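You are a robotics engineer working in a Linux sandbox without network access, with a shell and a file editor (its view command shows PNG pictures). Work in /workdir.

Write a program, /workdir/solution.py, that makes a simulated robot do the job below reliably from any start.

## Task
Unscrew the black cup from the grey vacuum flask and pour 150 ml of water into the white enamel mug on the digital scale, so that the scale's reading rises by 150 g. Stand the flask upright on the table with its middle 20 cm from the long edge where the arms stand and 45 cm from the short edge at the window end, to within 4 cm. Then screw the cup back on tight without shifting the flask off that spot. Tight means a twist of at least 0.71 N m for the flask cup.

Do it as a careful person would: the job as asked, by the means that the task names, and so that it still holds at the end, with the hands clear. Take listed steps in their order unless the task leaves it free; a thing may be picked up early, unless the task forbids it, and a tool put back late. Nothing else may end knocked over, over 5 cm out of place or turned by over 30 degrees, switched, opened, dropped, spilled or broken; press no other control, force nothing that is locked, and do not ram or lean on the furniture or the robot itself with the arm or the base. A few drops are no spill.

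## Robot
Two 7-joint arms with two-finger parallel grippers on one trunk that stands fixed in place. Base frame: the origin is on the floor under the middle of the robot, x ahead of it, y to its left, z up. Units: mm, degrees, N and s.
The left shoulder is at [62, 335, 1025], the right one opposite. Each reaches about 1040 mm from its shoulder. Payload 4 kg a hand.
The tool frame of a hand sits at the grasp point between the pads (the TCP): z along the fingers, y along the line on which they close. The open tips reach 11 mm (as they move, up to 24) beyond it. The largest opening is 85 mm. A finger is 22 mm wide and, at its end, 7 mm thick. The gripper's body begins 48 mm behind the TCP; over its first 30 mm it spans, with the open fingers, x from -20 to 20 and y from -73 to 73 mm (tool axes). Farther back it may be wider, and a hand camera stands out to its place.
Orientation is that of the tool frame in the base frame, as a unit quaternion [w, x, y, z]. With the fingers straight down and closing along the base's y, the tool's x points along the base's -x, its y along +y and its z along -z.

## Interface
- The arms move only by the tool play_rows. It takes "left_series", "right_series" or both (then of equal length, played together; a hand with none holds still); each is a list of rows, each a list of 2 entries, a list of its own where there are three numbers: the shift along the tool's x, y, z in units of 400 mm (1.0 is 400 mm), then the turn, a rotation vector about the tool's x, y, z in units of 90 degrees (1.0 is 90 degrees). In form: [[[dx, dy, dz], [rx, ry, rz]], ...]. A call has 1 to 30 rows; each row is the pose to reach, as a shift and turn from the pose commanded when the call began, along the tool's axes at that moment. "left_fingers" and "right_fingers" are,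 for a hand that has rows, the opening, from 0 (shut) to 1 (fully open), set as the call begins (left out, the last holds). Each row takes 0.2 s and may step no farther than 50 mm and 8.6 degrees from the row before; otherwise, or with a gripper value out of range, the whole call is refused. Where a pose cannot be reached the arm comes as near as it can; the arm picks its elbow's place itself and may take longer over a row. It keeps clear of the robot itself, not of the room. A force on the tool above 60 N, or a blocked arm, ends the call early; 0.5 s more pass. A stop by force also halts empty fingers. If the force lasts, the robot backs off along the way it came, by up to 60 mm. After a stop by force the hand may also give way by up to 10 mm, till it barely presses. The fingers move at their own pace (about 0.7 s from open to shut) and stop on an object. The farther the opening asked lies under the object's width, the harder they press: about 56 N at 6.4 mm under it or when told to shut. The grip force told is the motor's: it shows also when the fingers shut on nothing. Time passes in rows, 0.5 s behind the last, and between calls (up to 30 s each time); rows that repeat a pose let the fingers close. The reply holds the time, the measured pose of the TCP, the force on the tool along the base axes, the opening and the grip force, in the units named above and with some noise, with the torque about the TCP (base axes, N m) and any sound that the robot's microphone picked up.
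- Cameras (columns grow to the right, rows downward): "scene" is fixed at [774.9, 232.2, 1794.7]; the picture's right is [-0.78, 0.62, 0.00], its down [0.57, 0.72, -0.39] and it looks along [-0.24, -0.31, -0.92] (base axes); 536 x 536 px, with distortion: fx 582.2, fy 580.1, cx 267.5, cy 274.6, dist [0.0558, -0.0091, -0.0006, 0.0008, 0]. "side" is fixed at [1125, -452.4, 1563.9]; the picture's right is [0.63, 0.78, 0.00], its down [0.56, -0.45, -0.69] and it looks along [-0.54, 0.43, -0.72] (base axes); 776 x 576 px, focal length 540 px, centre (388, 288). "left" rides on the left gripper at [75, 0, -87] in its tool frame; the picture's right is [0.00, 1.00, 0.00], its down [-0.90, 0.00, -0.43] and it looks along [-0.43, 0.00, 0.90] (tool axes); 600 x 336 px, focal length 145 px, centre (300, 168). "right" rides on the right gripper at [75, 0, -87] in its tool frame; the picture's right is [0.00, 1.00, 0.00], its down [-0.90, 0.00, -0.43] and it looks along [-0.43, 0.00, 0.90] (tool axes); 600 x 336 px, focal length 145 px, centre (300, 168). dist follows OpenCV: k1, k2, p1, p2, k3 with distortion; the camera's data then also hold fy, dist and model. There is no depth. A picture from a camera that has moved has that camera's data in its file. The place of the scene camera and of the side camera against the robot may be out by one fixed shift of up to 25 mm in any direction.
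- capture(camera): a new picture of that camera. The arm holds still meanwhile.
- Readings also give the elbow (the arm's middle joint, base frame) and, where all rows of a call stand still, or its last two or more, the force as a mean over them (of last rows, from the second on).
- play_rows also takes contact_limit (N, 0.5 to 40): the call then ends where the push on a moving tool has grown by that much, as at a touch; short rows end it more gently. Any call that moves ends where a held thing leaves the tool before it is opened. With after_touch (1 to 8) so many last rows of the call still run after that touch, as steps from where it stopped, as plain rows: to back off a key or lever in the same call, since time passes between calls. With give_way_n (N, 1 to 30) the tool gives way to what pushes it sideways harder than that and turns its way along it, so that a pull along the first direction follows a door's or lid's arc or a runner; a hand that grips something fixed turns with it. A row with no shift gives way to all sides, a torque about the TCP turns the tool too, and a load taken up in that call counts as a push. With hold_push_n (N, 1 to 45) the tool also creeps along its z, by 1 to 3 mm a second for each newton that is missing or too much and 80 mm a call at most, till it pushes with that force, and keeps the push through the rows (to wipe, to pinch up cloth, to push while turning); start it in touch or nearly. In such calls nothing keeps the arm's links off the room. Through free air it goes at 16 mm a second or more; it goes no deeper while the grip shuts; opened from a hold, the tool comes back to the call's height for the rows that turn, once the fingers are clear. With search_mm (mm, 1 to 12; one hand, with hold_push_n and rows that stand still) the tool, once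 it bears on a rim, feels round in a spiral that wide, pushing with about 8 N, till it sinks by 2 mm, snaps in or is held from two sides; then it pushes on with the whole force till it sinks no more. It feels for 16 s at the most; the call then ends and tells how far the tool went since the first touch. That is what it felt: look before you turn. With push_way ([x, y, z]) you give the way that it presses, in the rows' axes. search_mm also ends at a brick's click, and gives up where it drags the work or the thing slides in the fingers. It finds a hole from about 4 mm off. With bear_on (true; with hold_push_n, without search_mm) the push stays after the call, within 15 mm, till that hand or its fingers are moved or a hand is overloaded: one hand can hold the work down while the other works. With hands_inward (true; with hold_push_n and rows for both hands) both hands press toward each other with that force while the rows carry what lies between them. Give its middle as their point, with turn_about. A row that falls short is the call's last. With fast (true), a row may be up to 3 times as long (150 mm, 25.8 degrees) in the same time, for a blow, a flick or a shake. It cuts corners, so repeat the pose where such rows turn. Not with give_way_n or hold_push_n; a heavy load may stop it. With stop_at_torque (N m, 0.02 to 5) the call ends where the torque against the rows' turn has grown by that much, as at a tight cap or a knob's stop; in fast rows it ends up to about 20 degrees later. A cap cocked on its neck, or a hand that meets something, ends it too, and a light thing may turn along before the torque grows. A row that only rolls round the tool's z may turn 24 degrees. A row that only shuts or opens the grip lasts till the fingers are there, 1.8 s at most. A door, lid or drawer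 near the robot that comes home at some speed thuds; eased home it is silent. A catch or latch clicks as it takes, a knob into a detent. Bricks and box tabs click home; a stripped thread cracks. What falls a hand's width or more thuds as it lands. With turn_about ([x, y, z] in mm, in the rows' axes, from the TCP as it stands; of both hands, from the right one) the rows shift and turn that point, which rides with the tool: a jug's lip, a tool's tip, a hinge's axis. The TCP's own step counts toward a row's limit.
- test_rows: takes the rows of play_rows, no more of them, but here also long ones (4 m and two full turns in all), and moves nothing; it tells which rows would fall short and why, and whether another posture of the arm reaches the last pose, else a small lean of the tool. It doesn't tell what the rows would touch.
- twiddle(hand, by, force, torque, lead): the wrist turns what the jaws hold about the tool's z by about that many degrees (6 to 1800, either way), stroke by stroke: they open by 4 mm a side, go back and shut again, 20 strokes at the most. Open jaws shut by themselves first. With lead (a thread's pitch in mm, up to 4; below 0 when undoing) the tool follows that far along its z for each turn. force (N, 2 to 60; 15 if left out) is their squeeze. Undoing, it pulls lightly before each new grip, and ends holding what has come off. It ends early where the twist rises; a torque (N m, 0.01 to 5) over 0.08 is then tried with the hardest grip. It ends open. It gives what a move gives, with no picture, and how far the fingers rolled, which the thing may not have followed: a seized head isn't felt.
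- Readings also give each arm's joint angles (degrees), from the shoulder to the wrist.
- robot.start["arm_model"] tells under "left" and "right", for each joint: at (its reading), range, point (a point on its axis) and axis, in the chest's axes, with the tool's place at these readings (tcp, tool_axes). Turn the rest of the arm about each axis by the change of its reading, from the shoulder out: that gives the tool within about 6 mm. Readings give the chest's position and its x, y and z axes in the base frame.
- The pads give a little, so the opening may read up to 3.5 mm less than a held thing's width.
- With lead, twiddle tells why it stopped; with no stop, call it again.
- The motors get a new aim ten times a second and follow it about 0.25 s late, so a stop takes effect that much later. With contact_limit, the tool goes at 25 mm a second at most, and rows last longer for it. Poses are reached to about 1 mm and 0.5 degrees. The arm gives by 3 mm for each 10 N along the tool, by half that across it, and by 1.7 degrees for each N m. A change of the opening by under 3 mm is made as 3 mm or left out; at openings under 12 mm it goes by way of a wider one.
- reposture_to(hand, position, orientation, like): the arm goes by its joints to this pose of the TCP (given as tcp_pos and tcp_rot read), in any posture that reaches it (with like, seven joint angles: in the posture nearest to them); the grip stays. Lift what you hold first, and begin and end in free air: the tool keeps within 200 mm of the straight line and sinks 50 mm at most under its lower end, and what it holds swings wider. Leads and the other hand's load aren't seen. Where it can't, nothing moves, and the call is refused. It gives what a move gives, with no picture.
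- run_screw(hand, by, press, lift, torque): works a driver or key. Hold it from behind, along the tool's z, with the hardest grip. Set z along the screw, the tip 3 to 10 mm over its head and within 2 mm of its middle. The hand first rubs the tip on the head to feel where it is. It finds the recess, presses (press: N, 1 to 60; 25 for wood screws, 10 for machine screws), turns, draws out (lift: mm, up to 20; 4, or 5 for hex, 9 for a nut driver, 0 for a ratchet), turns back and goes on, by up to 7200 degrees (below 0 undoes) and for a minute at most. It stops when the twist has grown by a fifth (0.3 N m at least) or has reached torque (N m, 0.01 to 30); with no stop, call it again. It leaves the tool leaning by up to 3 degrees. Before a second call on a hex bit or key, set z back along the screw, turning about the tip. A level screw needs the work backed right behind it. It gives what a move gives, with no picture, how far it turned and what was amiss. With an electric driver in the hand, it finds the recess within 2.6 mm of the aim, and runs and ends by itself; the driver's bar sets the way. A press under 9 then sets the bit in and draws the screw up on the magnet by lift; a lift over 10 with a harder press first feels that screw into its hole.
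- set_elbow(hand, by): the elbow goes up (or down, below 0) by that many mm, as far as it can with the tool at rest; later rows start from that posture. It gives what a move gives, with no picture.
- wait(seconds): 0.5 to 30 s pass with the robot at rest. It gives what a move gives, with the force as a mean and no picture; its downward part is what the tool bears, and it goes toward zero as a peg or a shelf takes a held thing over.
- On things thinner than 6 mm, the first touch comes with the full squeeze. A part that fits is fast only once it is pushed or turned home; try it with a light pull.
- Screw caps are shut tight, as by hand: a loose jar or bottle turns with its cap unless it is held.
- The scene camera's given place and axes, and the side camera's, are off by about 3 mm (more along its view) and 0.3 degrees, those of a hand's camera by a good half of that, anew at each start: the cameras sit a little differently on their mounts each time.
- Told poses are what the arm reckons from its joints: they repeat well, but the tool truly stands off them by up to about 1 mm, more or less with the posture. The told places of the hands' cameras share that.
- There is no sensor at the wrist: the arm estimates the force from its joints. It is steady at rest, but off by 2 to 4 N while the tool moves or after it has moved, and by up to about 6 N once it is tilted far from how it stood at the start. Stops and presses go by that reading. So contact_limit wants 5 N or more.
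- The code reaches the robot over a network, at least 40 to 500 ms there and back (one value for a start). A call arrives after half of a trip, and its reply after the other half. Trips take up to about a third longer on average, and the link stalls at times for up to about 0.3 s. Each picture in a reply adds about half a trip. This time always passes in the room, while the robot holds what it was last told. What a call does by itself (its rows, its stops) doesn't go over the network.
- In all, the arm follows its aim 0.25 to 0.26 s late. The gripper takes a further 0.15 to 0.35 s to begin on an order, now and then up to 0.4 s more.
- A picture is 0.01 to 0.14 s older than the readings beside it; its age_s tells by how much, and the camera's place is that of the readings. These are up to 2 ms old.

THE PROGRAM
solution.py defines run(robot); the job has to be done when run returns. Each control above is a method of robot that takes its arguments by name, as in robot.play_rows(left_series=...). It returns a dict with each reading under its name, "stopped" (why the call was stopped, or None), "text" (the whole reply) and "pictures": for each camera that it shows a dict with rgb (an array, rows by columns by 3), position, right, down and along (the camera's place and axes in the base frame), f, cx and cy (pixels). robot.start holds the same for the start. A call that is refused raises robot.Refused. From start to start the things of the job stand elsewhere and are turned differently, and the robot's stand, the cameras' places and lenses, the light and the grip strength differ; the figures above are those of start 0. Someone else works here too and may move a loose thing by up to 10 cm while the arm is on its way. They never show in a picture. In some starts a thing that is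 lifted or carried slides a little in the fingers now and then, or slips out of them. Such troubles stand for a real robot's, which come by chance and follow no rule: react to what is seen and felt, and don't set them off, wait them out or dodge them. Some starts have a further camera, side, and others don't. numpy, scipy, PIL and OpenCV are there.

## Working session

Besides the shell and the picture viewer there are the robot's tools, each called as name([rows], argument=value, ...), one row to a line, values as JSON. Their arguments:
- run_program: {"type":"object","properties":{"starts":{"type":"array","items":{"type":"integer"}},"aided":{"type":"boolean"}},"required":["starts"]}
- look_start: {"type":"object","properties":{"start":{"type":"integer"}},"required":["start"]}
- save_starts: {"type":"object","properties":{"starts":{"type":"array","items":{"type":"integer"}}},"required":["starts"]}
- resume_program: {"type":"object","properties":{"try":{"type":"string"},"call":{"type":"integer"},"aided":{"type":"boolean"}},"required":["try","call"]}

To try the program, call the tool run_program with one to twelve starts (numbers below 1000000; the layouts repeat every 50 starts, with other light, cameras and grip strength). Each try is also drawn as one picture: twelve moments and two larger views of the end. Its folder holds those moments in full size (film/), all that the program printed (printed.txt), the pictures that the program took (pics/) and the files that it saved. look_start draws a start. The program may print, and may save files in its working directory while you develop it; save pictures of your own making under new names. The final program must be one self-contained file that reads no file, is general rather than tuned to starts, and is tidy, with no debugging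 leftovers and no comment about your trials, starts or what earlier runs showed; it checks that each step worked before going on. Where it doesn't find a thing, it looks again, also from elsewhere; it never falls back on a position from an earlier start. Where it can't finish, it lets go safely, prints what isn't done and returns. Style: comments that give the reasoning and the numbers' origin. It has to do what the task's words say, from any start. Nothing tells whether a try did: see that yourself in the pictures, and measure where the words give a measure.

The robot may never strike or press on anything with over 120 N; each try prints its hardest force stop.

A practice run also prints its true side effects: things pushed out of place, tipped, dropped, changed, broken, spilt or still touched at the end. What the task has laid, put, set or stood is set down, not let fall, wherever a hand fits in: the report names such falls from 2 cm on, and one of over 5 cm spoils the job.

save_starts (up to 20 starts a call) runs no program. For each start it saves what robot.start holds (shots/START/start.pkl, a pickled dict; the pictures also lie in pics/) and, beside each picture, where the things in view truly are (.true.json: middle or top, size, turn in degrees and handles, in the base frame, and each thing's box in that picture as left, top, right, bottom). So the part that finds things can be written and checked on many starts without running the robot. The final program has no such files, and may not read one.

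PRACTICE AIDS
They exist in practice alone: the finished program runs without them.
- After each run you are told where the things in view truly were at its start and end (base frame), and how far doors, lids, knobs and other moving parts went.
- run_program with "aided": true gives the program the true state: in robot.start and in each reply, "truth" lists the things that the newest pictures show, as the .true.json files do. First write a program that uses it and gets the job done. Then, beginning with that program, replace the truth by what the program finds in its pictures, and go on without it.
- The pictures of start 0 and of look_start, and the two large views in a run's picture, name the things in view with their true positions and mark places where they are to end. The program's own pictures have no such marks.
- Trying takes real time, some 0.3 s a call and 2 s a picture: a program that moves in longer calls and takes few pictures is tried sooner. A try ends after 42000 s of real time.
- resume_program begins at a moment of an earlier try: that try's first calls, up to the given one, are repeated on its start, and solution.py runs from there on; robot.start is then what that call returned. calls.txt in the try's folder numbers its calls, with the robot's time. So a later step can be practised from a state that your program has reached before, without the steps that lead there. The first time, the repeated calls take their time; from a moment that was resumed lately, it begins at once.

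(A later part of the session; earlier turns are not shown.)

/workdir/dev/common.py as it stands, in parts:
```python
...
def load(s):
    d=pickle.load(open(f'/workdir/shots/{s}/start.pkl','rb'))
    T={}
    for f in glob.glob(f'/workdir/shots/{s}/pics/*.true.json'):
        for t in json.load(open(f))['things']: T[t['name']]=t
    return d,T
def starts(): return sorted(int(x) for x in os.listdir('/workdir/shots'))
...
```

```bash
cd /workdir; f(){ sed 's/wall [0-9]* //; s/\.0\([],]\)/\1/g; s/ T=\[[^]]*\]//; s/ dr=\[[^]]*\]//; s/  */ /g' | cut -c1-170; }; for s in 2 3 9 17 23; do echo == $s; sed -n '/SEE read/,$p' runs/008_start$s/log.txt | grep -v "SEE.*\(gripped\|tilted\|aside\)\| left p.*t=.*aside" | head -26 | f | grep -v "  *left p\|wait" ; done
```

```text
== 2
 SEE read flask [780, -181, 877] y45 t1; k cup [724, 107, 824] y35 t41;
 75 t=123.3 lift right p=[ 780.1 -179.8 894.8] dp=[ 0.1 0.2 -0.2] F=[-2.3, 1, -8.9] o=72.0 g=56.9 
 SEE lifted flask [779, -180, 902] y45 t1; k cup [724, 107, 824] y35 t41;
 77 t=126.4 carry right p=[ 860.7 -171.1 895.4] dp=[-22.38 -3.76 0.4 ] F=[-3.5, 0.9, -8] o=72.0 g=56.5 ['right hand out of reach, approached as far as the arm can: row 7 
 78 t=127.7 tilt right p=[ 860.7 -171.9 899.8] dp=[-19.7 -35.2 16.26] F=[-2.3, 0.9, -9.3] o=72.0 g=57.2 ['right hand out of reach, approached as far as the arm can: row 3
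 SEE read flask [860, -171, 907] y15 t8; k cup [724, 107, 824] y35 t41;
 83 t=143.1 untilt right p=[ 869.9 -201.4 888.9] dp=[-13.18 -34.06 -6.1 ] F=[-2.5, 1, -8] o=72.0 g=56.9 
 84 t=145.3 carry right p=[ 837.1 -193.9 901.3] dp=[-12.9 -43.9 6.3] F=[-2.6, 1.7, -8.3] o=72.0 g=57.1 ['the right forearm leant on something, up to 34 N', 'stops so far:
 SEE carried flask [838, -199, 906] y45 t40; k cup [724, 107, 824] y35 t41;
 86 t=147.8 down right p=[ 833.5 -195.7 905.5] dp=[-16.5 -45.7 41.5] F=[-2.8, 1.2, -8.2] o=72.0 g=57.0 ['the right forearm leant on something, up to 67 N', 'hardest press
 SEE down flask [834, -200, 910] y45 t40; k cup [724, 107, 824] y35 t41;
 88 t=150.0 grip right p=[ 832.9 -195.5 904.1] dp=[-0.6 0.2 -1.4] F=[-2.3, 0.3, -0.2] o=85.3 g=0.4 ['hardest press of base, trunk or arm so far: 67 N', 'stops so far: 2']
 SEE stood flask [814, -129, 878] y54 t3; k cup [724, 107, 824] y35 t41;
 90 t=151.5 right p=[ 824. -163. 888.3] dp=[ 10. -34. 18.3] F=[-3.2, 0.9, -2.3] o=85.3 g=0.0 ['the right wrist leant on something, up to 38 N', 'hardest press of base, tr
 91 t=153.3 grip right p=[ 824.5 -163.8 888.2] dp=[ 0.5 -0.8 -0.1] F=[-3, 1.7, -2.3] o=0.0 g=48.5 ['the right wrist leant on something, up to 10 N', 'hardest press of bas
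 SEE over flask [1031, -183, 787] y-43 t90; k cup [964, -119, 1059] y95 t1;
 OFF [-2.7 1.4 -2.8]
 SEE seat40 flask [1031, -183, 787] y-43 t90; k cup [967, -121, 1028] y95 t1;
 SEE seat15 flask [1031, -183, 787] y-43 t90; k cup [967, -120, 1002] y95 t1;
 SEE seat-5 flask [1031, -183, 787] y-43 t90; k cup [967, -120, 982] y95 t1;
== 3
 SEE read flask [781, -130, 877] y133 t0; k cup [725, 152, 823] y129 t42;
 75 t=151.6 lift right p=[ 780.9 -130.3 894.1] dp=[-0.1 -0.3 -0.9] F=[0.7, -0.2, -8] o=73.4 g=56.7 
 SEE lifted flask [782, -130, 901] y133 t0; k cup [726, 152, 822] y129 t42;
 77 t=155.3 carry right p=[ 852. -122.3 895.6] dp=[-31.08 -4.96 0.6 ] F=[1.3, -0.3, -7.8] o=73.4 g=56.9 ['right hand out of reach, approached as far as the arm can: row 6
 78 t=156.8 tilt right p=[ 852.5 -122.8 899.3] dp=[-27.9 -36.1 15.76] F=[2, 0.9, -9.1] o=73.4 g=57.3 ['right hand out of reach, approached as far as the arm can: row 3 (r
 SEE read flask [853, -122, 906] y107 t8; k cup [726, 152, 822] y129 t42;
 83 t=173.3 untilt right p=[ 862.9 -152.4 888.7] dp=[-20.18 -35.06 -6.3 ] F=[1.9, -0.9, -10.2] o=73.4 g=57.1 
 84 t=175.8 carry right p=[ 831.2 -146. 901.6] dp=[-18.8 -46. 6.6] F=[0.5, 0.7, -8.8] o=73.4 g=57.5 ['the right forearm leant on something, up to 32 N', 'stops so far: 1'
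 SEE carried flask [833, -150, 907] y150 t41; k cup [725, 153, 823] y129 t42;
 86 t=179.0 down right p=[ 829.5 -147.1 910.1] dp=[-20.5 -47.1 46.1] F=[1.4, -0.4, -9.6] o=73.4 g=56.8 ['the right forearm leant on something, up to 68 N', 'hardest press
 SEE down flask [831, -150, 915] y149 t40; k cup [726, 152, 823] y129 t42;
 88 t=181.8 grip right p=[ 829.5 -147.3 907.5] dp=[ 0. -0.2 -2.6] F=[0, 0.7, -1] o=85.3 g=0.1 ['hardest press of base, trunk or arm so far: 68 N', 'stops so far: 2']
 SEE stood flask [824, -142, 879] y150 t22; k cup [725, 152, 823] y129 t42;
 90 t=184.9 right p=[ 820.8 -146.6 904.6] dp=[-3.2 -4.6 34.6] F=[1.2, -0.4, -1.3] o=85.3 g=0.3 ['the right forearm leant on something, up to 64 N', 'hardest press of base
 91 t=188.3 grip right p=[ 821.2 -147.1 905. ] dp=[ 0.4 -0.5 0.4] F=[0.9, -1.4, -1.9] o=71.6 g=56.9 ['hardest press of base, trunk or arm so far: 68 N', 'stops so far: 3'
 SEE over flask [806, -138, 877] y165 t33; k cup [806, -139, 1061] y-170 t0;
 OFF [ 0.6 -1.2 -0.8]
 SEE seat40 flask [806, -139, 877] y165 t33; k cup [806, -138, 1026] y-170 t0;
 SEE seat15 flask [806, -141, 873] y165 t33; k cup [805, -136, 1005] y-170 t0;
 SEE seat-5 flask [807, -145, 872] y165 t35; k cup [806, -133, 990] y-170 t1;
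== 9
 SEE read flask [778, -180, 877] y97 t0; k cup [724, 104, 828] y83 t40;
 75 t=116.2 lift right p=[ 780. -179. 893.9] dp=[ 0. 0. -1.1] F=[-1.3, -2.8, -8.6] o=72.0 g=44.5 
 SEE lifted flask [778, -180, 901] y97 t0; k cup [724, 104, 828] y83 t40;
 77 t=118.8 carry right p=[ 860.9 -169.1 903. ] dp=[-22.18 -1.76 8. ] F=[-3.3, 0.5, 0.8] o=72.0 g=47.4 ['right hand out of reach, approached as far as the arm can: row 7 
 78 t=119.9 tilt right p=[ 861.4 -169.3 903.9] dp=[-19. -32.6 20.36] F=[-0.9, 3.5, 1] o=72.0 g=47.4 ['right hand out of reach, approached as far as the arm can: row 3 (ro
 SEE read flask [850, -174, 879] y68 t6; k cup [724, 104, 828] y83 t40;
 83 t=133.8 untilt right p=[ 869.9 -203.4 887.3] dp=[-13.18 -36.06 -7.7 ] F=[1.1, -2.3, -0.5] o=72.8 g=41.3 
 84 t=135.9 carry right p=[ 836.1 -191.5 898.8] dp=[-13.9 -41.5 3.8] F=[-1.3, -2, -2.6] o=72.4 g=38.3 ['the right forearm leant on something, up to 35 N', 'hardest press 
 SEE carried flask [825, -187, 878] y103 t36; k cup [724, 104, 828] y83 t40;
 86 t=137.3 down right p=[ 838.1 -191.7 895.5] dp=[-11.9 -41.7 31.5] F=[-0.8, -1.9, -2.3] o=72.4 g=47.7 ['the right forearm leant on something, up to 96 N', 'hardest pres
 SEE down flask [827, -188, 875] y102 t35; k cup [723, 105, 828] y83 t40;
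 88 t=138.5 grip right p=[ 838.2 -191.6 895.3] dp=[ 0.1 0.1 -0.2] F=[-1.1, -1.4, -4.5] o=85.2 g=0.2 ['the right forearm leant on something, up to 57 N', 'hardest press of
 SEE stood flask [831, -190, 871] y97 t36; k cup [724, 104, 828] y83 t40;
 90 t=139.6 right p=[ 836.5 -191.3 897.4] dp=[ 5.5 -1.3 27.4] F=[-0.2, -4.4, -0.7] o=85.2 g=0.4 ['the right forearm leant on something, up to 61 N', 'hardest press of bas
 91 t=141.5 grip right p=[ 836.6 -190.4 896.9] dp=[ 0.1 0.9 -0.5] F=[1.1, -3.1, -2.3] o=72.4 g=47.0 ['the right forearm leant on something, up to 60 N', 'hardest press of
 SEE over flask [824, -185, 873] y105 t33; k cup [818, -186, 1061] y154 t2;
 OFF [-4.9 -0.4 0.8]
 SEE seat40 flask [824, -185, 873] y105 t33; k cup [824, -185, 1025] y154 t2;
 SEE seat15 flask [824, -185, 873] y104 t34; k cup [824, -183, 1005] y155 t2;
 SEE seat-5 flask [825, -183, 873] y102 t41; k cup [823, -182, 989] y154 t2;
== 17
 SEE read flask [830, -80, 877] y-135 t0; k cup [775, 202, 822] y-147 t42;
 75 t=125.1 lift right p=[831.9 -78.8 897.5] dp=[0.9 0.2 2.5] F=[1.7, 0, -9.4] o=71.8 g=38.0 
 SEE lifted flask [831, -79, 883] y-135 t0; k cup [775, 202, 823] y-147 t42;
 77 t=127.8 carry right p=[896.6 -72.9 895.1] dp=[-36.48 -5.56 0.1 ] F=[0.9, -0.9, -7.9] o=71.8 g=37.8 ['right hand out of reach, approached as far as the arm can: row 6 
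 78 t=129.0 tilt right p=[896.8 -72.9 899.4] dp=[-33.6 -36.2 15.86] F=[1.6, -0.3, -7.8] o=71.8 g=37.8 ['right hand out of reach, approached as far as the arm can: row 3 (
 SEE read flask [896, -75, 884] y-159 t8; k cup [775, 202, 823] y-147 t42;
 83 t=143.8 untilt right p=[ 906.9 -100. 888.5] dp=[-26.18 -32.66 -6.5 ] F=[2.5, -0.5, -8.5] o=71.8 g=38.0 
 84 t=145.9 carry right p=[874.8 -93.4 899.3] dp=[-25.2 -43.4 4.3] F=[-2.4, 2.1, -5.6] o=71.8 g=38.1 ['the right forearm leant on something, up to 44 N', 'hardest press o
 SEE carried flask [871, -85, 887] y-131 t40; k cup [774, 202, 823] y-147 t42;
 86 t=147.9 down right p=[868.4 -93.9 887.1] dp=[-31.6 -43.9 23.1] F=[1.6, 0.5, -8.9] o=71.8 g=38.1 ['the right forearm leant on something, up to 67 N', 'hardest press of
 SEE down flask [864, -86, 879] y-132 t41; k cup [776, 202, 822] y-147 t42;
 88 t=149.2 grip right p=[869.8 -96.9 892.7] dp=[ 1.4 -3. 5.6] F=[2.6, -1.9, -0.9] o=85.0 g=0.1 ['the right forearm leant on something, up to 12 N', 'hardest press of bas
 SEE stood flask [861, -92, 866] y-131 t41; k cup [776, 202, 822] y-147 t42;
 90 t=150.2 right p=[864.6 -96.6 885.5] dp=[ 3.6 -4.6 15.5] F=[3.6, -1.4, -0.2] o=85.0 g=0.1 ['the right forearm leant on something, up to 37 N', 'hardest press of base, 
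 91 t=151.9 grip right p=[862.7 -95.3 884.8] dp=[ 1.7 -3.3 14.8] F=[3.2, -2.1, -1.7] o=71.8 g=46.3 ['the right forearm leant on something, up to 53 N', 'hardest press of 
 SEE over flask [852, -86, 865] y-132 t42; k cup [854, -86, 1060] y-80 t0;
 OFF [ 1.5 -0.6 -0.1]
 SEE seat40 flask [853, -86, 865] y-132 t42; k cup [852, -86, 1025] y-80 t0;
 SEE seat15 flask [853, -86, 865] y-132 t42; k cup [852, -86, 1000] y-80 t0;
 SEE seat-5 flask [853, -86, 865] y-132 t42; k cup [852, -85, 980] y-80 t0;
== 23
 SEE read flask [784, -127, 877] y97 t0; k cup [726, 152, 823] y31 t44;
 69 t=118.6 lift right p=[ 782.4 -128.3 894.6] dp=[-0.6 -0.3 -0.4] F=[0.5, 1.3, -8.7] o=72.0 g=54.3 
 SEE lifted flask [784, -127, 901] y97 t1; k cup [726, 152, 823] y31 t44;
 71 t=121.5 carry right p=[ 852.4 -121.5 894.8] dp=[-30.68 -4.16 -0.2 ] F=[1.4, -0.1, -9.6] o=72.0 g=54.1 ['right hand out of reach, approached as far as the arm can: row
 72 t=122.8 tilt right p=[ 852.9 -121.7 900.3] dp=[-27.5 -35. 16.76] F=[0.8, 0.5, -9.7] o=72.0 g=54.5 ['right hand out of reach, approached as far as the arm can: row 3 (
 SEE read flask [854, -121, 907] y70 t8; k cup [726, 152, 823] y31 t44;
 77 t=137.2 untilt right p=[ 862.7 -152.2 888.6] dp=[-20.38 -34.86 -6.4 ] F=[2.1, -0.8, -10.8] o=72.0 g=54.9 
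 78 t=139.4 carry right p=[ 832.4 -145.9 902. ] dp=[-17.6 -45.9 7. ] F=[1.1, 1.3, -9.9] o=72.0 g=54.8 ['the right forearm leant on something, up to 81 N', 'stops so far: 
 SEE carried flask [835, -149, 907] y105 t40; k cup [726, 152, 823] y31 t44;
 80 t=141.9 down right p=[ 830.5 -146.8 909.7] dp=[-19.5 -46.8 45.7] F=[0.9, 1.8, -8.5] o=72.0 g=54.4 ['the right forearm leant on something, up to 70 N', 'hardest press 
 SEE down flask [832, -151, 913] y105 t40; k cup [726, 152, 823] y31 t44;
 82 t=144.2 grip right p=[ 830.2 -146.7 908.7] dp=[-0.3 0.1 -1. ] F=[0.8, -0.6, 0.4] o=85.3 g=0.1 ['hardest press of base, trunk or arm so far: 70 N', 'stops so far: 2']
 SEE stood flask [818, -86, 879] y112 t6; k cup [726, 152, 823] y31 t44;
 84 t=145.6 right p=[ 825.7 -123. 894.4] dp=[ 7.7 -37. 24.4] F=[1.1, 0.4, -3.9] o=85.3 g=0.3 ['the right forearm leant on something, up to 28 N', 'hardest press of base, 
 85 t=147.3 grip right p=[ 825.1 -122.8 894.2] dp=[-0.6 0.2 -0.2] F=[1.2, 0.4, -3.4] o=0.0 g=42.4 ['the right forearm leant on something, up to 15 N', 'hardest press of b
 SEE over flask [985, -135, 787] y-65 t90; k cup [961, -108, 1063] y98 t2;
 OFF [ 0.1 -0.3 -0.1]
 SEE seat40 flask [985, -135, 787] y-65 t90; k cup [963, -107, 1028] y98 t2;
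 SEE seat15 flask [985, -135, 787] y-65 t90; k cup [957, -107, 998] y99 t1;
 SEE seat-5 flask [985, -135, 787] y-65 t90; k cup [957, -107, 978] y99 t1;
```

```bash
cd /workdir && ls && ls dev runs && cat dev/kin.py dev/base0.py
```

```text
dev
pics
runs
shots
solution.py
start0
dev:
base0.py
common.py
e1.py
e2.py
e3.py
e4.py
e5.py
kin.py
ov.png
ov.py
tile.py
z.png

runs:
003_start0
004_start0
004_start3
005_start0
006_start0
007_start0
008_start1
008_start12
008_start14
008_start17
008_start2
008_start22
008_start23
008_start3
008_start4
008_start6
008_start7
008_start9
import numpy as np
from scipy.spatial.transform import Rotation as Rot
def rv(v):
    t=np.linalg.norm(v)
    if t<1e-12: return np.eye(3)
    k=v/t; K=np.array([[0,-k[2],k[1]],[k[2],0,-k[0]],[-k[1],k[0],0]])
    return np.eye(3)+np.sin(t)*K+(1-np.cos(t))*K@K
def side_axes(az,pitch=0.,roll=0.):
    a,p=np.radians([az,pitch])
    z=np.array([np.cos(a)*np.cos(p),np.sin(a)*np.cos(p),-np.sin(p)])
    y=np.array([np.sin(a),-np.cos(a),0]); x=np.cross(y,z)
    return np.stack([x,y,z],1)@rv(np.array([0,0,np.radians(roll)]))
class Model:
    def __init__(s,start,hand):
        m=start['arm_model'][hand]; C=np.array(start['chest axes']).T; o=np.array(start['chest position'])
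        s.at=np.array(m['at']); s.ax=np.array(m['axis'])@C.T; s.ax/=np.linalg.norm(s.ax,axis=1)[:,None]; s.pt=np.array(m['point'])@C.T+o
        s.rng=np.array(m['range']); s.tcp=C@m['tcp']+o; s.R=C@np.array(m['tool_axes']).T
    def fk(s,q):
        R=np.eye(3); t=np.zeros(3); A=[];P=[]
        for i in range(7):
            A.append(R@s.ax[i]); P.append(R@s.pt[i]+t)
            r=rv(s.ax[i]*np.radians(q[i]-s.at[i])); t=t+R@(s.pt[i]-r@s.pt[i]); R=R@r
        return R@s.tcp+t,R@s.R,np.array(A),np.array(P)
    def ik(s,p,R,q0,pref=None,n=80):
        q=np.array(q0,float)
        for it in range(n):
            p1,R1,A,P=s.fk(q)
            e=np.r_[(p-p1)/300,Rot.from_matrix(R@R1.T).as_rotvec()]
            J=np.vstack([np.cross(A,p1-P).T/300,A.T])
            Ji=J.T@np.linalg.inv(J@J.T+1e-3*np.eye(6))
            dq=Ji@e
            if pref is not None and it<n-15:
                g=np.zeros(7); g[2]=np.radians(pref-q[2])*.3
                dq+=(np.eye(7)-Ji@J)@g
            elif np.linalg.norm(e)<1e-4: break
            dq*=min(1,.3/max(np.abs(dq).max(),1e-9))
            q=np.clip(q+np.degrees(dq),s.rng[:,0]+2,s.rng[:,1]-2)
        return q,np.linalg.norm(e)*300
import time, pickle
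np.set_printoptions(precision=2,suppress=True,linewidth=200)
Z=np.array([0,0,1.])
class Rig:
    def __init__(s,robot):
        s.robot=robot; s.r=robot.start; s.n=0
        s.model={h:Model(robot.start,h) for h in('left','right')} if 'arm_model' in robot.start else None
        s.cmd={h:s.pose(h) for h in('left','right')}
    def pose(s,h):
        q=s.r[h+'_tcp_rot']; return np.array(s.r[h+'_tcp_pos'],float),Rot.from_quat([*q[1:],q[0]]).as_matrix()
    def log(s,tag,h):
        r=s.r; p,R=s.pose(h); pc,Rc=s.cmd[h]
        snd=[l for l in r['text'].split('\n') if not l.startswith(('left_','right_','time','chest','left joints','right joints'))]
        P(f"{s.n:3d} t={r['time']:.1f} {tag} {h} p={p} dp={p-pc} dr={np.degrees(Rot.from_matrix(R@Rc.T).as_rotvec())} F={r[h+'_ft_force']} T={r[h+'_ft_torque']} o={r[h+'_opening']} g={r[h+'_gripper_force']} {snd or str()}")
    def call(s,name,**k):
        s.r=getattr(s.robot,name)(**k); s.n+=1; return s.r
    def cap(s,cam):
        r=s.robot.capture(camera=cam); s.n+=1; s.last=r
        return r['pictures'][cam]
    def truth(s,cam='side'):
        s.cap(cam); T={t['name']:t for t in s.last['truth']}
        for n,t in T.items():
            if n in('vacuum flask','flask cup','enamel mug'): P("     ",n,{k:v for k,v in t.items() if k not in('name','box','size')})
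        return T
    def repost(s,h,p,R):
        q,e=s.model[h].ik(p,R,[20,50,0,70,0,-30,0],pref=0)
        s.call('reposture_to',hand=h,position=list(map(float,p)),orientation=np.roll(Rot.from_matrix(R).as_quat(),1).tolist(),like=q.tolist())
        s.cmd[h]=(np.array(p,float),R); s.log('repost',h); P(q,s.r[h+'_joint angles'])
    def rows(s,h,poses,fingers=None,tag='',**k):
        for i in range(0,len(poses),30):
            p0,R0=s.cmd[h]; part=poses[i:i+30]
            ser=[[(R0.T@(p-p0)/400).tolist(),(Rot.from_matrix(R0.T@R).as_rotvec()/(np.pi/2)).tolist()] for p,R in part]
            kw={h+'_series':ser}; kw.update(k)
            if fingers is not None: kw[h+'_fingers']=fingers
            s.call('play_rows',**kw); s.cmd[h]=part[-1]; s.log(tag,h)
            if s.r['stopped']: s.cmd[h]=s.pose(h); break
        return s.r
    def move(s,h,p,R=None,step=30,turn=6,**k):
        p0,R0=s.cmd[h]; R=R0 if R is None else R; p=np.array(p,float)
        w=Rot.from_matrix(R0.T@R).as_rotvec()
        n=max(1,int(np.ceil(max(np.linalg.norm(p-p0)/step,np.degrees(np.linalg.norm(w))/turn))))
        return s.rows(h,[(p0+(p-p0)*t,R0@rv(w*t)) for t in np.arange(1,n+1)/n],**k)
    def grip(s,h,f): return s.rows(h,[s.cmd[h]],fingers=f,tag='grip')
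def P(*a):
    with open('log.txt','a') as f: print(*a,file=f)
```

```bash
cd /workdir && cat dev/e5.py && cat dev/common.py && nproc && free -g
```

```text
import json
def pour_pose(M,th,az=5,s=-6,grip=120):
    R=side_axes(az,0,-th); t=np.radians(th); d=np.array([-np.sin(np.radians(az)),np.cos(np.radians(az)),0])
    zl=max(750+25+253*np.cos(t)+9*np.sin(t),848+12+max(0,70/np.tan(max(t,1.0))))
    back=s+max(0,60-th)/60*150
    lip=np.r_[M,zl]-back*d
    return lip-(253-grip)*R[:,0]+29*R[:,1],R
def run(robot):
    g=Rig(robot); K={t['name']:t for t in robot.start['truth']}; t0=time.time()
    def see(cam,tag):
        g.cap(cam); T={t['name']:t for t in g.last['truth'] if t['name'] in('vacuum flask','flask cup','enamel mug','digital scale')}; K.update(T)
        with open('meta.jsonl','a') as f: f.write(json.dumps(dict(cam=cam,tag=tag,truth=T,**{k:g.r[k] for k in g.r if k.endswith(('tcp_pos','tcp_rot','opening'))}))+'\n')
        P('   SEE',tag,f'wall {time.time()-t0:.0f}',*[f"{n[-5:]} {t['centre']} y{t['yaw']:.0f} t{t['tilt']};" for n,t in T.items() if 'flask' in n])
    xy=lambda n:np.array(K[n]['centre'][:2])
    C=np.array(K['work table front']['top'][:2])+[-160,-500]
    g.repost('right',[520,-400,1120],side_axes(10,55)); g.repost('left',[520,150,1120],side_axes(-20,55))
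    see('right','survey'); see('left','survey')
    R=side_axes(45,0)
    for back,up in ((170,80),(75,0),(35,0),(0,0)):
        for k in range(3):
            F=xy('vacuum flask'); p=np.r_[F,870]
            g.move('right',p-back*R[:,2]+up*Z,R,step=30 if back>50 else 15,tag=f'pre{back}'); see('right',f'pre{back}')
            if np.linalg.norm(xy('vacuum flask')-F)<3: break
            P('MOVED',back,xy('vacuum flask')-F)
            if back<100: g.move('right',p-200*R[:,2]); g.move('right',np.r_[xy('vacuum flask'),870]-130*R[:,2])
    g.grip('right',0); see('right','gripped')
    def stand(W):
        g.move('right',np.r_[W,895],R,step=15,tag='carry'); see('right','carried')
        g.move('right',np.r_[W,864],step=4,tag='down'); see('right','down')
        g.grip('right',1); see('right','stood'); g.move('right',np.r_[xy('vacuum flask'),870]); g.grip('right',0); see('right','gripped')
    g.move('right',p+25*Z,step=8,tag='lift'); see('right','lifted'); stand(C+[130,420])
    c=np.r_[xy('vacuum flask'),982]; L=side_axes(-60,10)
    g.move('left',c-150*L[:,2]+60*Z,L,tag='far'); see('left','cup150')
    g.move('left',c-70*L[:,2],tag='pre'); see('left','cup70')
    g.move('left',c,step=15,tag='in'); see('left','cup0')
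    for i in range(12):
        g.grip('left',0)
        if i==0: g.log('   ','right')
        g.move('left',c+1.5*Z,side_axes(0,10),turn=6,tag='turn'); c=c+.67*Z
        if i==0: g.log('   ','right'); see('right','turned')
        if i>=3:
            d0=g.pose('left')[0][2]-g.pose('right')[0][2]
            g.move('left',c+7*Z,step=3,tag='pull'); d1=g.pose('left')[0][2]-g.pose('right')[0][2]; P('   STROKE',i,d1-d0)
            if d1-d0>3.5: break
            g.move('left',c)
        g.grip('left',1); g.move('left',c,L,turn=8,tag='back')
    else: return
    see('left','free'); see('right','free')
    g.move('left',c+75*Z,step=8,tag='up'); see('left','off')
    M=xy('enamel mug'); D=np.r_[C+[114,620],768]
    g.move('left',D+[-40,110,290],side_axes(-40,10),tag='aside')
    g.move('left',D+[-40,110,130],side_axes(-40,25),tag='mugview'); see('left','mugview')
    L=side_axes(-65,52); g.move('left',D+[-36,77,170]-L@[75,0,-87],L,tag='read'); see('left','read')
    g.move('right',g.cmd['right'][0]+25*Z,step=8,tag='lift'); see('right','lifted')
    g.move('right',*pour_pose(M,0),step=15,turn=5,tag='carry')
    g.rows('right',[pour_pose(M,t) for t in range(4,49,4)],tag='tilt'); see('right','tilted'); see('left','read')
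    g.call('wait',seconds=10); see('right','tilted')
    g.rows('right',[pour_pose(M,t) for t in range(44,-1,-4)],tag='untilt')
    stand(C+[200,450])
    g.move('left',D+[-40,110,130],side_axes(-40,25)); g.move('left',D+[-40,110,290],side_axes(-40,10),tag='aside'); see('left','aside')
    c=np.r_[xy('vacuum flask'),986]; L=side_axes(0,10)
    g.move('left',c+75*Z,L,tag='over'); see('left','over')
    off=np.array(K['flask cup']['centre'])-g.pose('left')[0]; P('   OFF',off)
    if np.linalg.norm(off)>25: return
    if np.linalg.norm(off)<1.5: off*=0
    for dz in (40,15,-5):
        g.move('left',c+dz*Z-off,step=4,tag=f'seat{dz}'); see('right',f'seat{dz}')
    g.log('   ','right')
    for i in range(14):
        if i: g.grip('left',0); g.log('   ','right')
        T0=g.r['right_ft_torque'][2]
        r=g.move('left',c-4*Z,side_axes(-60,10),turn=6,tag='turn',stop_at_torque=.6); g.log('   ','right'); see('right','screw'); c=c-.67*Z
        done=False
        while T0-g.r['right_ft_torque'][2]>.4 or r['stopped']:
            p,Rl=g.cmd['left']; az=np.degrees(np.arctan2(Rl[1,2],Rl[0,2]))
            if T0-g.r['right_ft_torque'][2]>1.2: done=True; break
            if az<-60: break
            g.move('left',p,side_axes(az-4,10),tag='more'); g.log('   ','right'); see('right','screw')
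        g.grip('left',1)
        if done: break
        g.move('left',np.r_[c[:2],K['flask cup']['centre'][2]],L,turn=8,tag='back')
    p,Rl=g.cmd['left']; g.move('left',p-130*Rl[:,2]+20*Z); see('right','tight'); see('left','tight')
    g.grip('right',1); g.move('right',g.cmd['right'][0]-130*R[:,2]); see('right','end')
import pickle, json, numpy as np, cv2, glob, os
def load(s):
    d=pickle.load(open(f'/workdir/shots/{s}/start.pkl','rb'))
    T={}
    for f in glob.glob(f'/workdir/shots/{s}/pics/*.true.json'):
        for t in json.load(open(f))['things']: T[t['name']]=t
    return d,T
def starts(): return sorted(int(x) for x in os.listdir('/workdir/shots'))
def proj(c,P):
    P=np.asarray(P,float)-np.asarray(c['position'])
    z=P@np.asarray(c['along']); x=P@np.asarray(c['right'])/z; y=P@np.asarray(c['down'])/z
    if 'dist' in c:
        k1,k2,p1,p2,k3=c['dist']; r=x*x+y*y; g=1+k1*r+k2*r*r+k3*r**3
        x,y=x*g+2*p1*x*y+p2*(r+2*x*x), y*g+p1*(r+2*y*y)+2*p2*x*y
    return np.stack([c['cx']+c['f']*x,c['cy']+c.get('fy',c['f'])*y],-1)
def loadpic(path):
    c=json.load(open(path.replace('.png','.json')))
    for k in('position','right','down','along'): c[k]=np.array(c[k],float)
    c['rgb']=cv2.imread(path)[:,:,::-1].copy(); return c
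def flat(c,mid,w,h,res=0.5):
    "view on the level plane through mid; right = -y, down = -x"
    u,v=np.meshgrid((np.arange(int(w/res))+.5)*res-w/2,(np.arange(int(h/res))+.5)*res-h/2)
    px=proj(c,np.stack([mid[0]-v,mid[1]-u,0*u+mid[2]],-1)).astype(np.float32)
    return cv2.remap(c['rgb'],px[...,0],px[...,1],cv2.INTER_CUBIC)
def grid(ims,cols):
    ims=list(ims)
    while len(ims)%cols: ims.append(ims[0]*0)
    return np.vstack([np.hstack(ims[i:i+cols]) for i in range(0,len(ims),cols)])
2
               total        used        free      shared  buff/cache   available
Mem:               3           0           3           0           0           3
Swap:              0           0           0
```

```bash
cd /workdir && for s in 2 3 9; do echo == $s; grep -n -A8 "SEE read" runs/008_start$s/log.txt | head -9 | cut -c1-700; done; echo; grep -A8 "SEE read" runs/008_start1/log.txt | head -9 | cut -c1-400
```

```text
== 2
82:   SEE read wall 219 flask [780.0, -181.0, 877.0] y45 t1; k cup [724.0, 107.0, 824.0] y35 t41;
83- 75 t=123.3 lift right p=[ 780.1 -179.8  894.8] dp=[ 0.1  0.2 -0.2] dr=[0.07 0.03 0.  ] F=[-2.3, 1.0, -8.9] T=[0.12, -0.34, -0.2] o=72.0 g=56.9 
84-   SEE lifted wall 224 flask [779.0, -180.0, 902.0] y45 t1; k cup [724.0, 107.0, 824.0] y35 t41;
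85- 77 t=126.4 carry right p=[ 860.7 -171.1  895.4] dp=[-22.38  -3.76   0.4 ] dr=[-0.    0.08  9.46] F=[-3.5, 0.9, -8.0] T=[-0.1, -0.44, -0.07] o=72.0 g=56.5 ['right hand out of reach, approached as far as the arm can: row 7 (row 7: joint 5, 7 at its end (1 is at the shoulder); short by 10.0 mm and 4.0 degrees)']
86- 78 t=127.7 tilt right p=[ 860.7 -171.9  899.8] dp=[-19.7  -35.2   16.26] dr=[39.88  7.55  9.69] F=[-2.3, 0.9, -9.3] T=[0.02, -0.63, -0.07] o=72.0 g=57.2 ['right hand out of reach, approached as far as the arm can: row 3 (row 3: joint 5, 7 at its end (1 is at the shoulder); short by 3.0 mm and 4.0 degrees)']
87-   SEE tilted wall 232 flask [860.0, -171.0, 907.0] y15 t8; k cup [724.0, 107.0, 824.0] y35 t41;
88:   SEE read wall 234 flask [860.0, -171.0, 907.0] y15 t8; k cup [724.0, 107.0, 824.0] y35 t41;
89-   SEE tilted wall 252 flask [860.0, -171.0, 907.0] y15 t8; k cup [724.0, 107.0, 824.0] y35 t41;
90- 83 t=143.1 untilt right p=[ 869.9 -201.4  888.9] dp=[-13.18 -34.06  -6.1 ] dr=[39.67  7.29  9.98] F=[-2.5, 1.0, -8.0] T=[-0.04, -0.43, -0.16] o=72.0 g=56.9 
== 3
82:   SEE read wall 250 flask [781.0, -130.0, 877.0] y133 t0; k cup [725.0, 152.0, 823.0] y129 t42;
83- 75 t=151.6 lift right p=[ 780.9 -130.3  894.1] dp=[-0.1 -0.3 -0.9] dr=[ 0.   -0.   -0.07] F=[0.7, -0.2, -8.0] T=[0.18, 0.06, 0.2] o=73.4 g=56.7 
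84-   SEE lifted wall 255 flask [782.0, -130.0, 901.0] y133 t0; k cup [726.0, 152.0, 822.0] y129 t42;
85- 77 t=155.3 carry right p=[ 852.  -122.3  895.6] dp=[-31.08  -4.96   0.6 ] dr=[-0.    0.08 12.9 ] F=[1.3, -0.3, -7.8] T=[0.09, 0.11, 0.25] o=73.4 g=56.9 ['right hand out of reach, approached as far as the arm can: row 6 (row 6: joint 5, 7 at its end (1 is at the shoulder); short by 6.0 mm and 3.0 degrees)']
86- 78 t=156.8 tilt right p=[ 852.5 -122.8  899.3] dp=[-27.9  -36.1   15.76] dr=[39.55  8.76 13.28] F=[2.0, 0.9, -9.1] T=[0.14, -0.09, 0.14] o=73.4 g=57.3 ['right hand out of reach, approached as far as the arm can: row 3 (row 3: joint 5, 7 at its end (1 is at the shoulder); short by 3.0 mm and 4.0 degrees)']
87-   SEE tilted wall 265 flask [853.0, -122.0, 905.0] y107 t8; k cup [726.0, 152.0, 822.0] y129 t42;
88:   SEE read wall 266 flask [853.0, -122.0, 906.0] y107 t8; k cup [726.0, 152.0, 822.0] y129 t42;
89-   SEE tilted wall 285 flask [853.0, -122.0, 906.0] y107 t7; k cup [726.0, 152.0, 822.0] y129 t42;
90- 83 t=173.3 untilt right p=[ 862.9 -152.4  888.7] dp=[-20.18 -35.06  -6.3 ] dr=[39.31  8.52 13.16] F=[1.9, -0.9, -10.2] T=[0.08, -0.26, 0.49] o=73.4 g=57.1 
== 9
82:   SEE read wall 206 flask [778.0, -180.0, 877.0] y97 t0; k cup [724.0, 104.0, 828.0] y83 t40;
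83- 75 t=116.2 lift right p=[ 780.  -179.   893.9] dp=[ 0.   0.  -1.1] dr=[ 0.04  0.11 -0.03] F=[-1.3, -2.8, -8.6] T=[0.0, -0.15, -0.09] o=72.0 g=44.5 
84-   SEE lifted wall 209 flask [778.0, -180.0, 901.0] y97 t0; k cup [724.0, 104.0, 828.0] y83 t40;
85- 77 t=118.8 carry right p=[ 860.9 -169.1  903. ] dp=[-22.18  -1.76   8.  ] dr=[ 0.17 -0.07  9.46] F=[-3.3, 0.5, 0.8] T=[-0.12, -0.08, -0.12] o=72.0 g=47.4 ['right hand out of reach, approached as far as the arm can: row 7 (row 7: joint 5, 7 at its end (1 is at the shoulder); short by 10.0 mm and 4.0 degrees)']
86- 78 t=119.9 tilt right p=[ 861.4 -169.3  903.9] dp=[-19.   -32.6   20.36] dr=[40.71  6.99  9.99] F=[-0.9, 3.5, 1.0] T=[0.56, -0.06, -0.3] o=72.0 g=47.4 ['right hand out of reach, approached as far as the arm can: row 3 (row 3: joint 5, 7 at its end (1 is at the shoulder); short by 3.0 mm and 4.0 degrees)']
87-   SEE tilted wall 268 flask [850.0, -174.0, 879.0] y68 t6; k cup [724.0, 104.0, 828.0] y83 t40;
88:   SEE read wall 269 flask [850.0, -174.0, 879.0] y68 t6; k cup [724.0, 104.0, 828.0] y83 t40;
89-   SEE tilted wall 289 flask [850.0, -174.0, 879.0] y68 t6; k cup [724.0, 104.0, 828.0] y83 t40;
90- 83 t=133.8 untilt right p=[ 869.9 -203.4  887.3] dp=[-13.18 -36.06  -7.7 ] dr=[39.17  7.59  9.54] F=[1.1, -2.3, -0.5] T=[-0.3, 0.04, 0.0] o=72.8 g=41.3 

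   SEE read wall 210 flask [829.0, -179.0, 877.0] y-109 t0; k cup [770.0, 113.0, 812.0] y-124 t41;
 75 t=117.0 lift right p=[ 831.3 -179.5  895.5] dp=[ 0.3 -0.5  0.5] dr=[ 0.   -0.    0.08] F=[1.0, 0.2, -11.9] T=[0.77, -0.74, 0.19] o=72.1 g=51.1 
   SEE lifted wall 214 flask [830.0, -180.0, 902.0] y-109 t1; k cup [771.0, 113.0, 811.0] y-124 t41;
 77 t=124.2 carry right p=[ 934.  -168.   894.3] dp=[ 0.92 -0.66 -0.7 ] dr=[0.16 0.01 0.03] F=[-1.5, -2.1, -10.2] T=[0.16, -0.58, 0.27] o=72.1 g=51.2 
 78 t=127.2 tilt right p=[ 930.  -136.   883.8] dp=[-0.4   0.7   0.26] dr=[ 0.24 -0.    0.15] F=[-0.8, -1.5, -9.2] T=[0.34, -0.63, 0.37] o=72.1 g=50.6 
   SEE tilted wall 235 flask [928.0, -130.0, 887.0] y-157 t48; k cup [771.0, 113.0, 811.0] y-124 t41;
   SEE read wall 236 flask [928.0, -131.0, 887.0] y-157 t48; k cup [771.0, 113.0, 811.0] y-124 t41;
   SEE tilted wall 254 flask [928.0, -131.0, 888.0] y-157 t48; k cup [771.0, 113.0, 811.0] y-124 t41;
 83 t=141.1 untilt right p=[ 933.5 -166.5  895.5] dp=[0.42 0.84 0.5 ] dr=[-0.16 -0.09  0.19] F=[-1.5, -0.2, -8.5] T=[0.24, -0.83, 0.1] o=72.1 g=51.7 
```

```bash
cd /workdir && python3 -c "
import sys; sys.path.insert(0,'dev')
from common import *
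for s in starts():
    d,T=load(s); C=np.array(T['work table front']['top'][:2])+[-160,-500]
    print(s,C,np.round(np.array(T['vacuum flask']['centre'][:2])-C),np.round(np.array(T['enamel mug']['centre'][:2])-C),T['enamel mug']['yaw'],T['digital scale']['yaw'],end=' | ' if s%2==0 else '\n')
d,T=load(0); print(d['arm_model']['right']['range'],d['arm_model']['left']['range'])
"
```

```text
Traceback (most recent call last):
  File "<string>", line 6, in <module>
    print(s,C,np.round(np.array(T['vacuum flask']['centre'][:2])-C),np.round(np.array(T['enamel mug']['centre'][:2])-C),T['enamel mug']['yaw'],T['digital scale']['yaw'],end=' | ' if s%2==0 else '\n')
                                                                                                                                               ~^^^^^^^^^^^^^^^^^
KeyError: 'digital scale'
```

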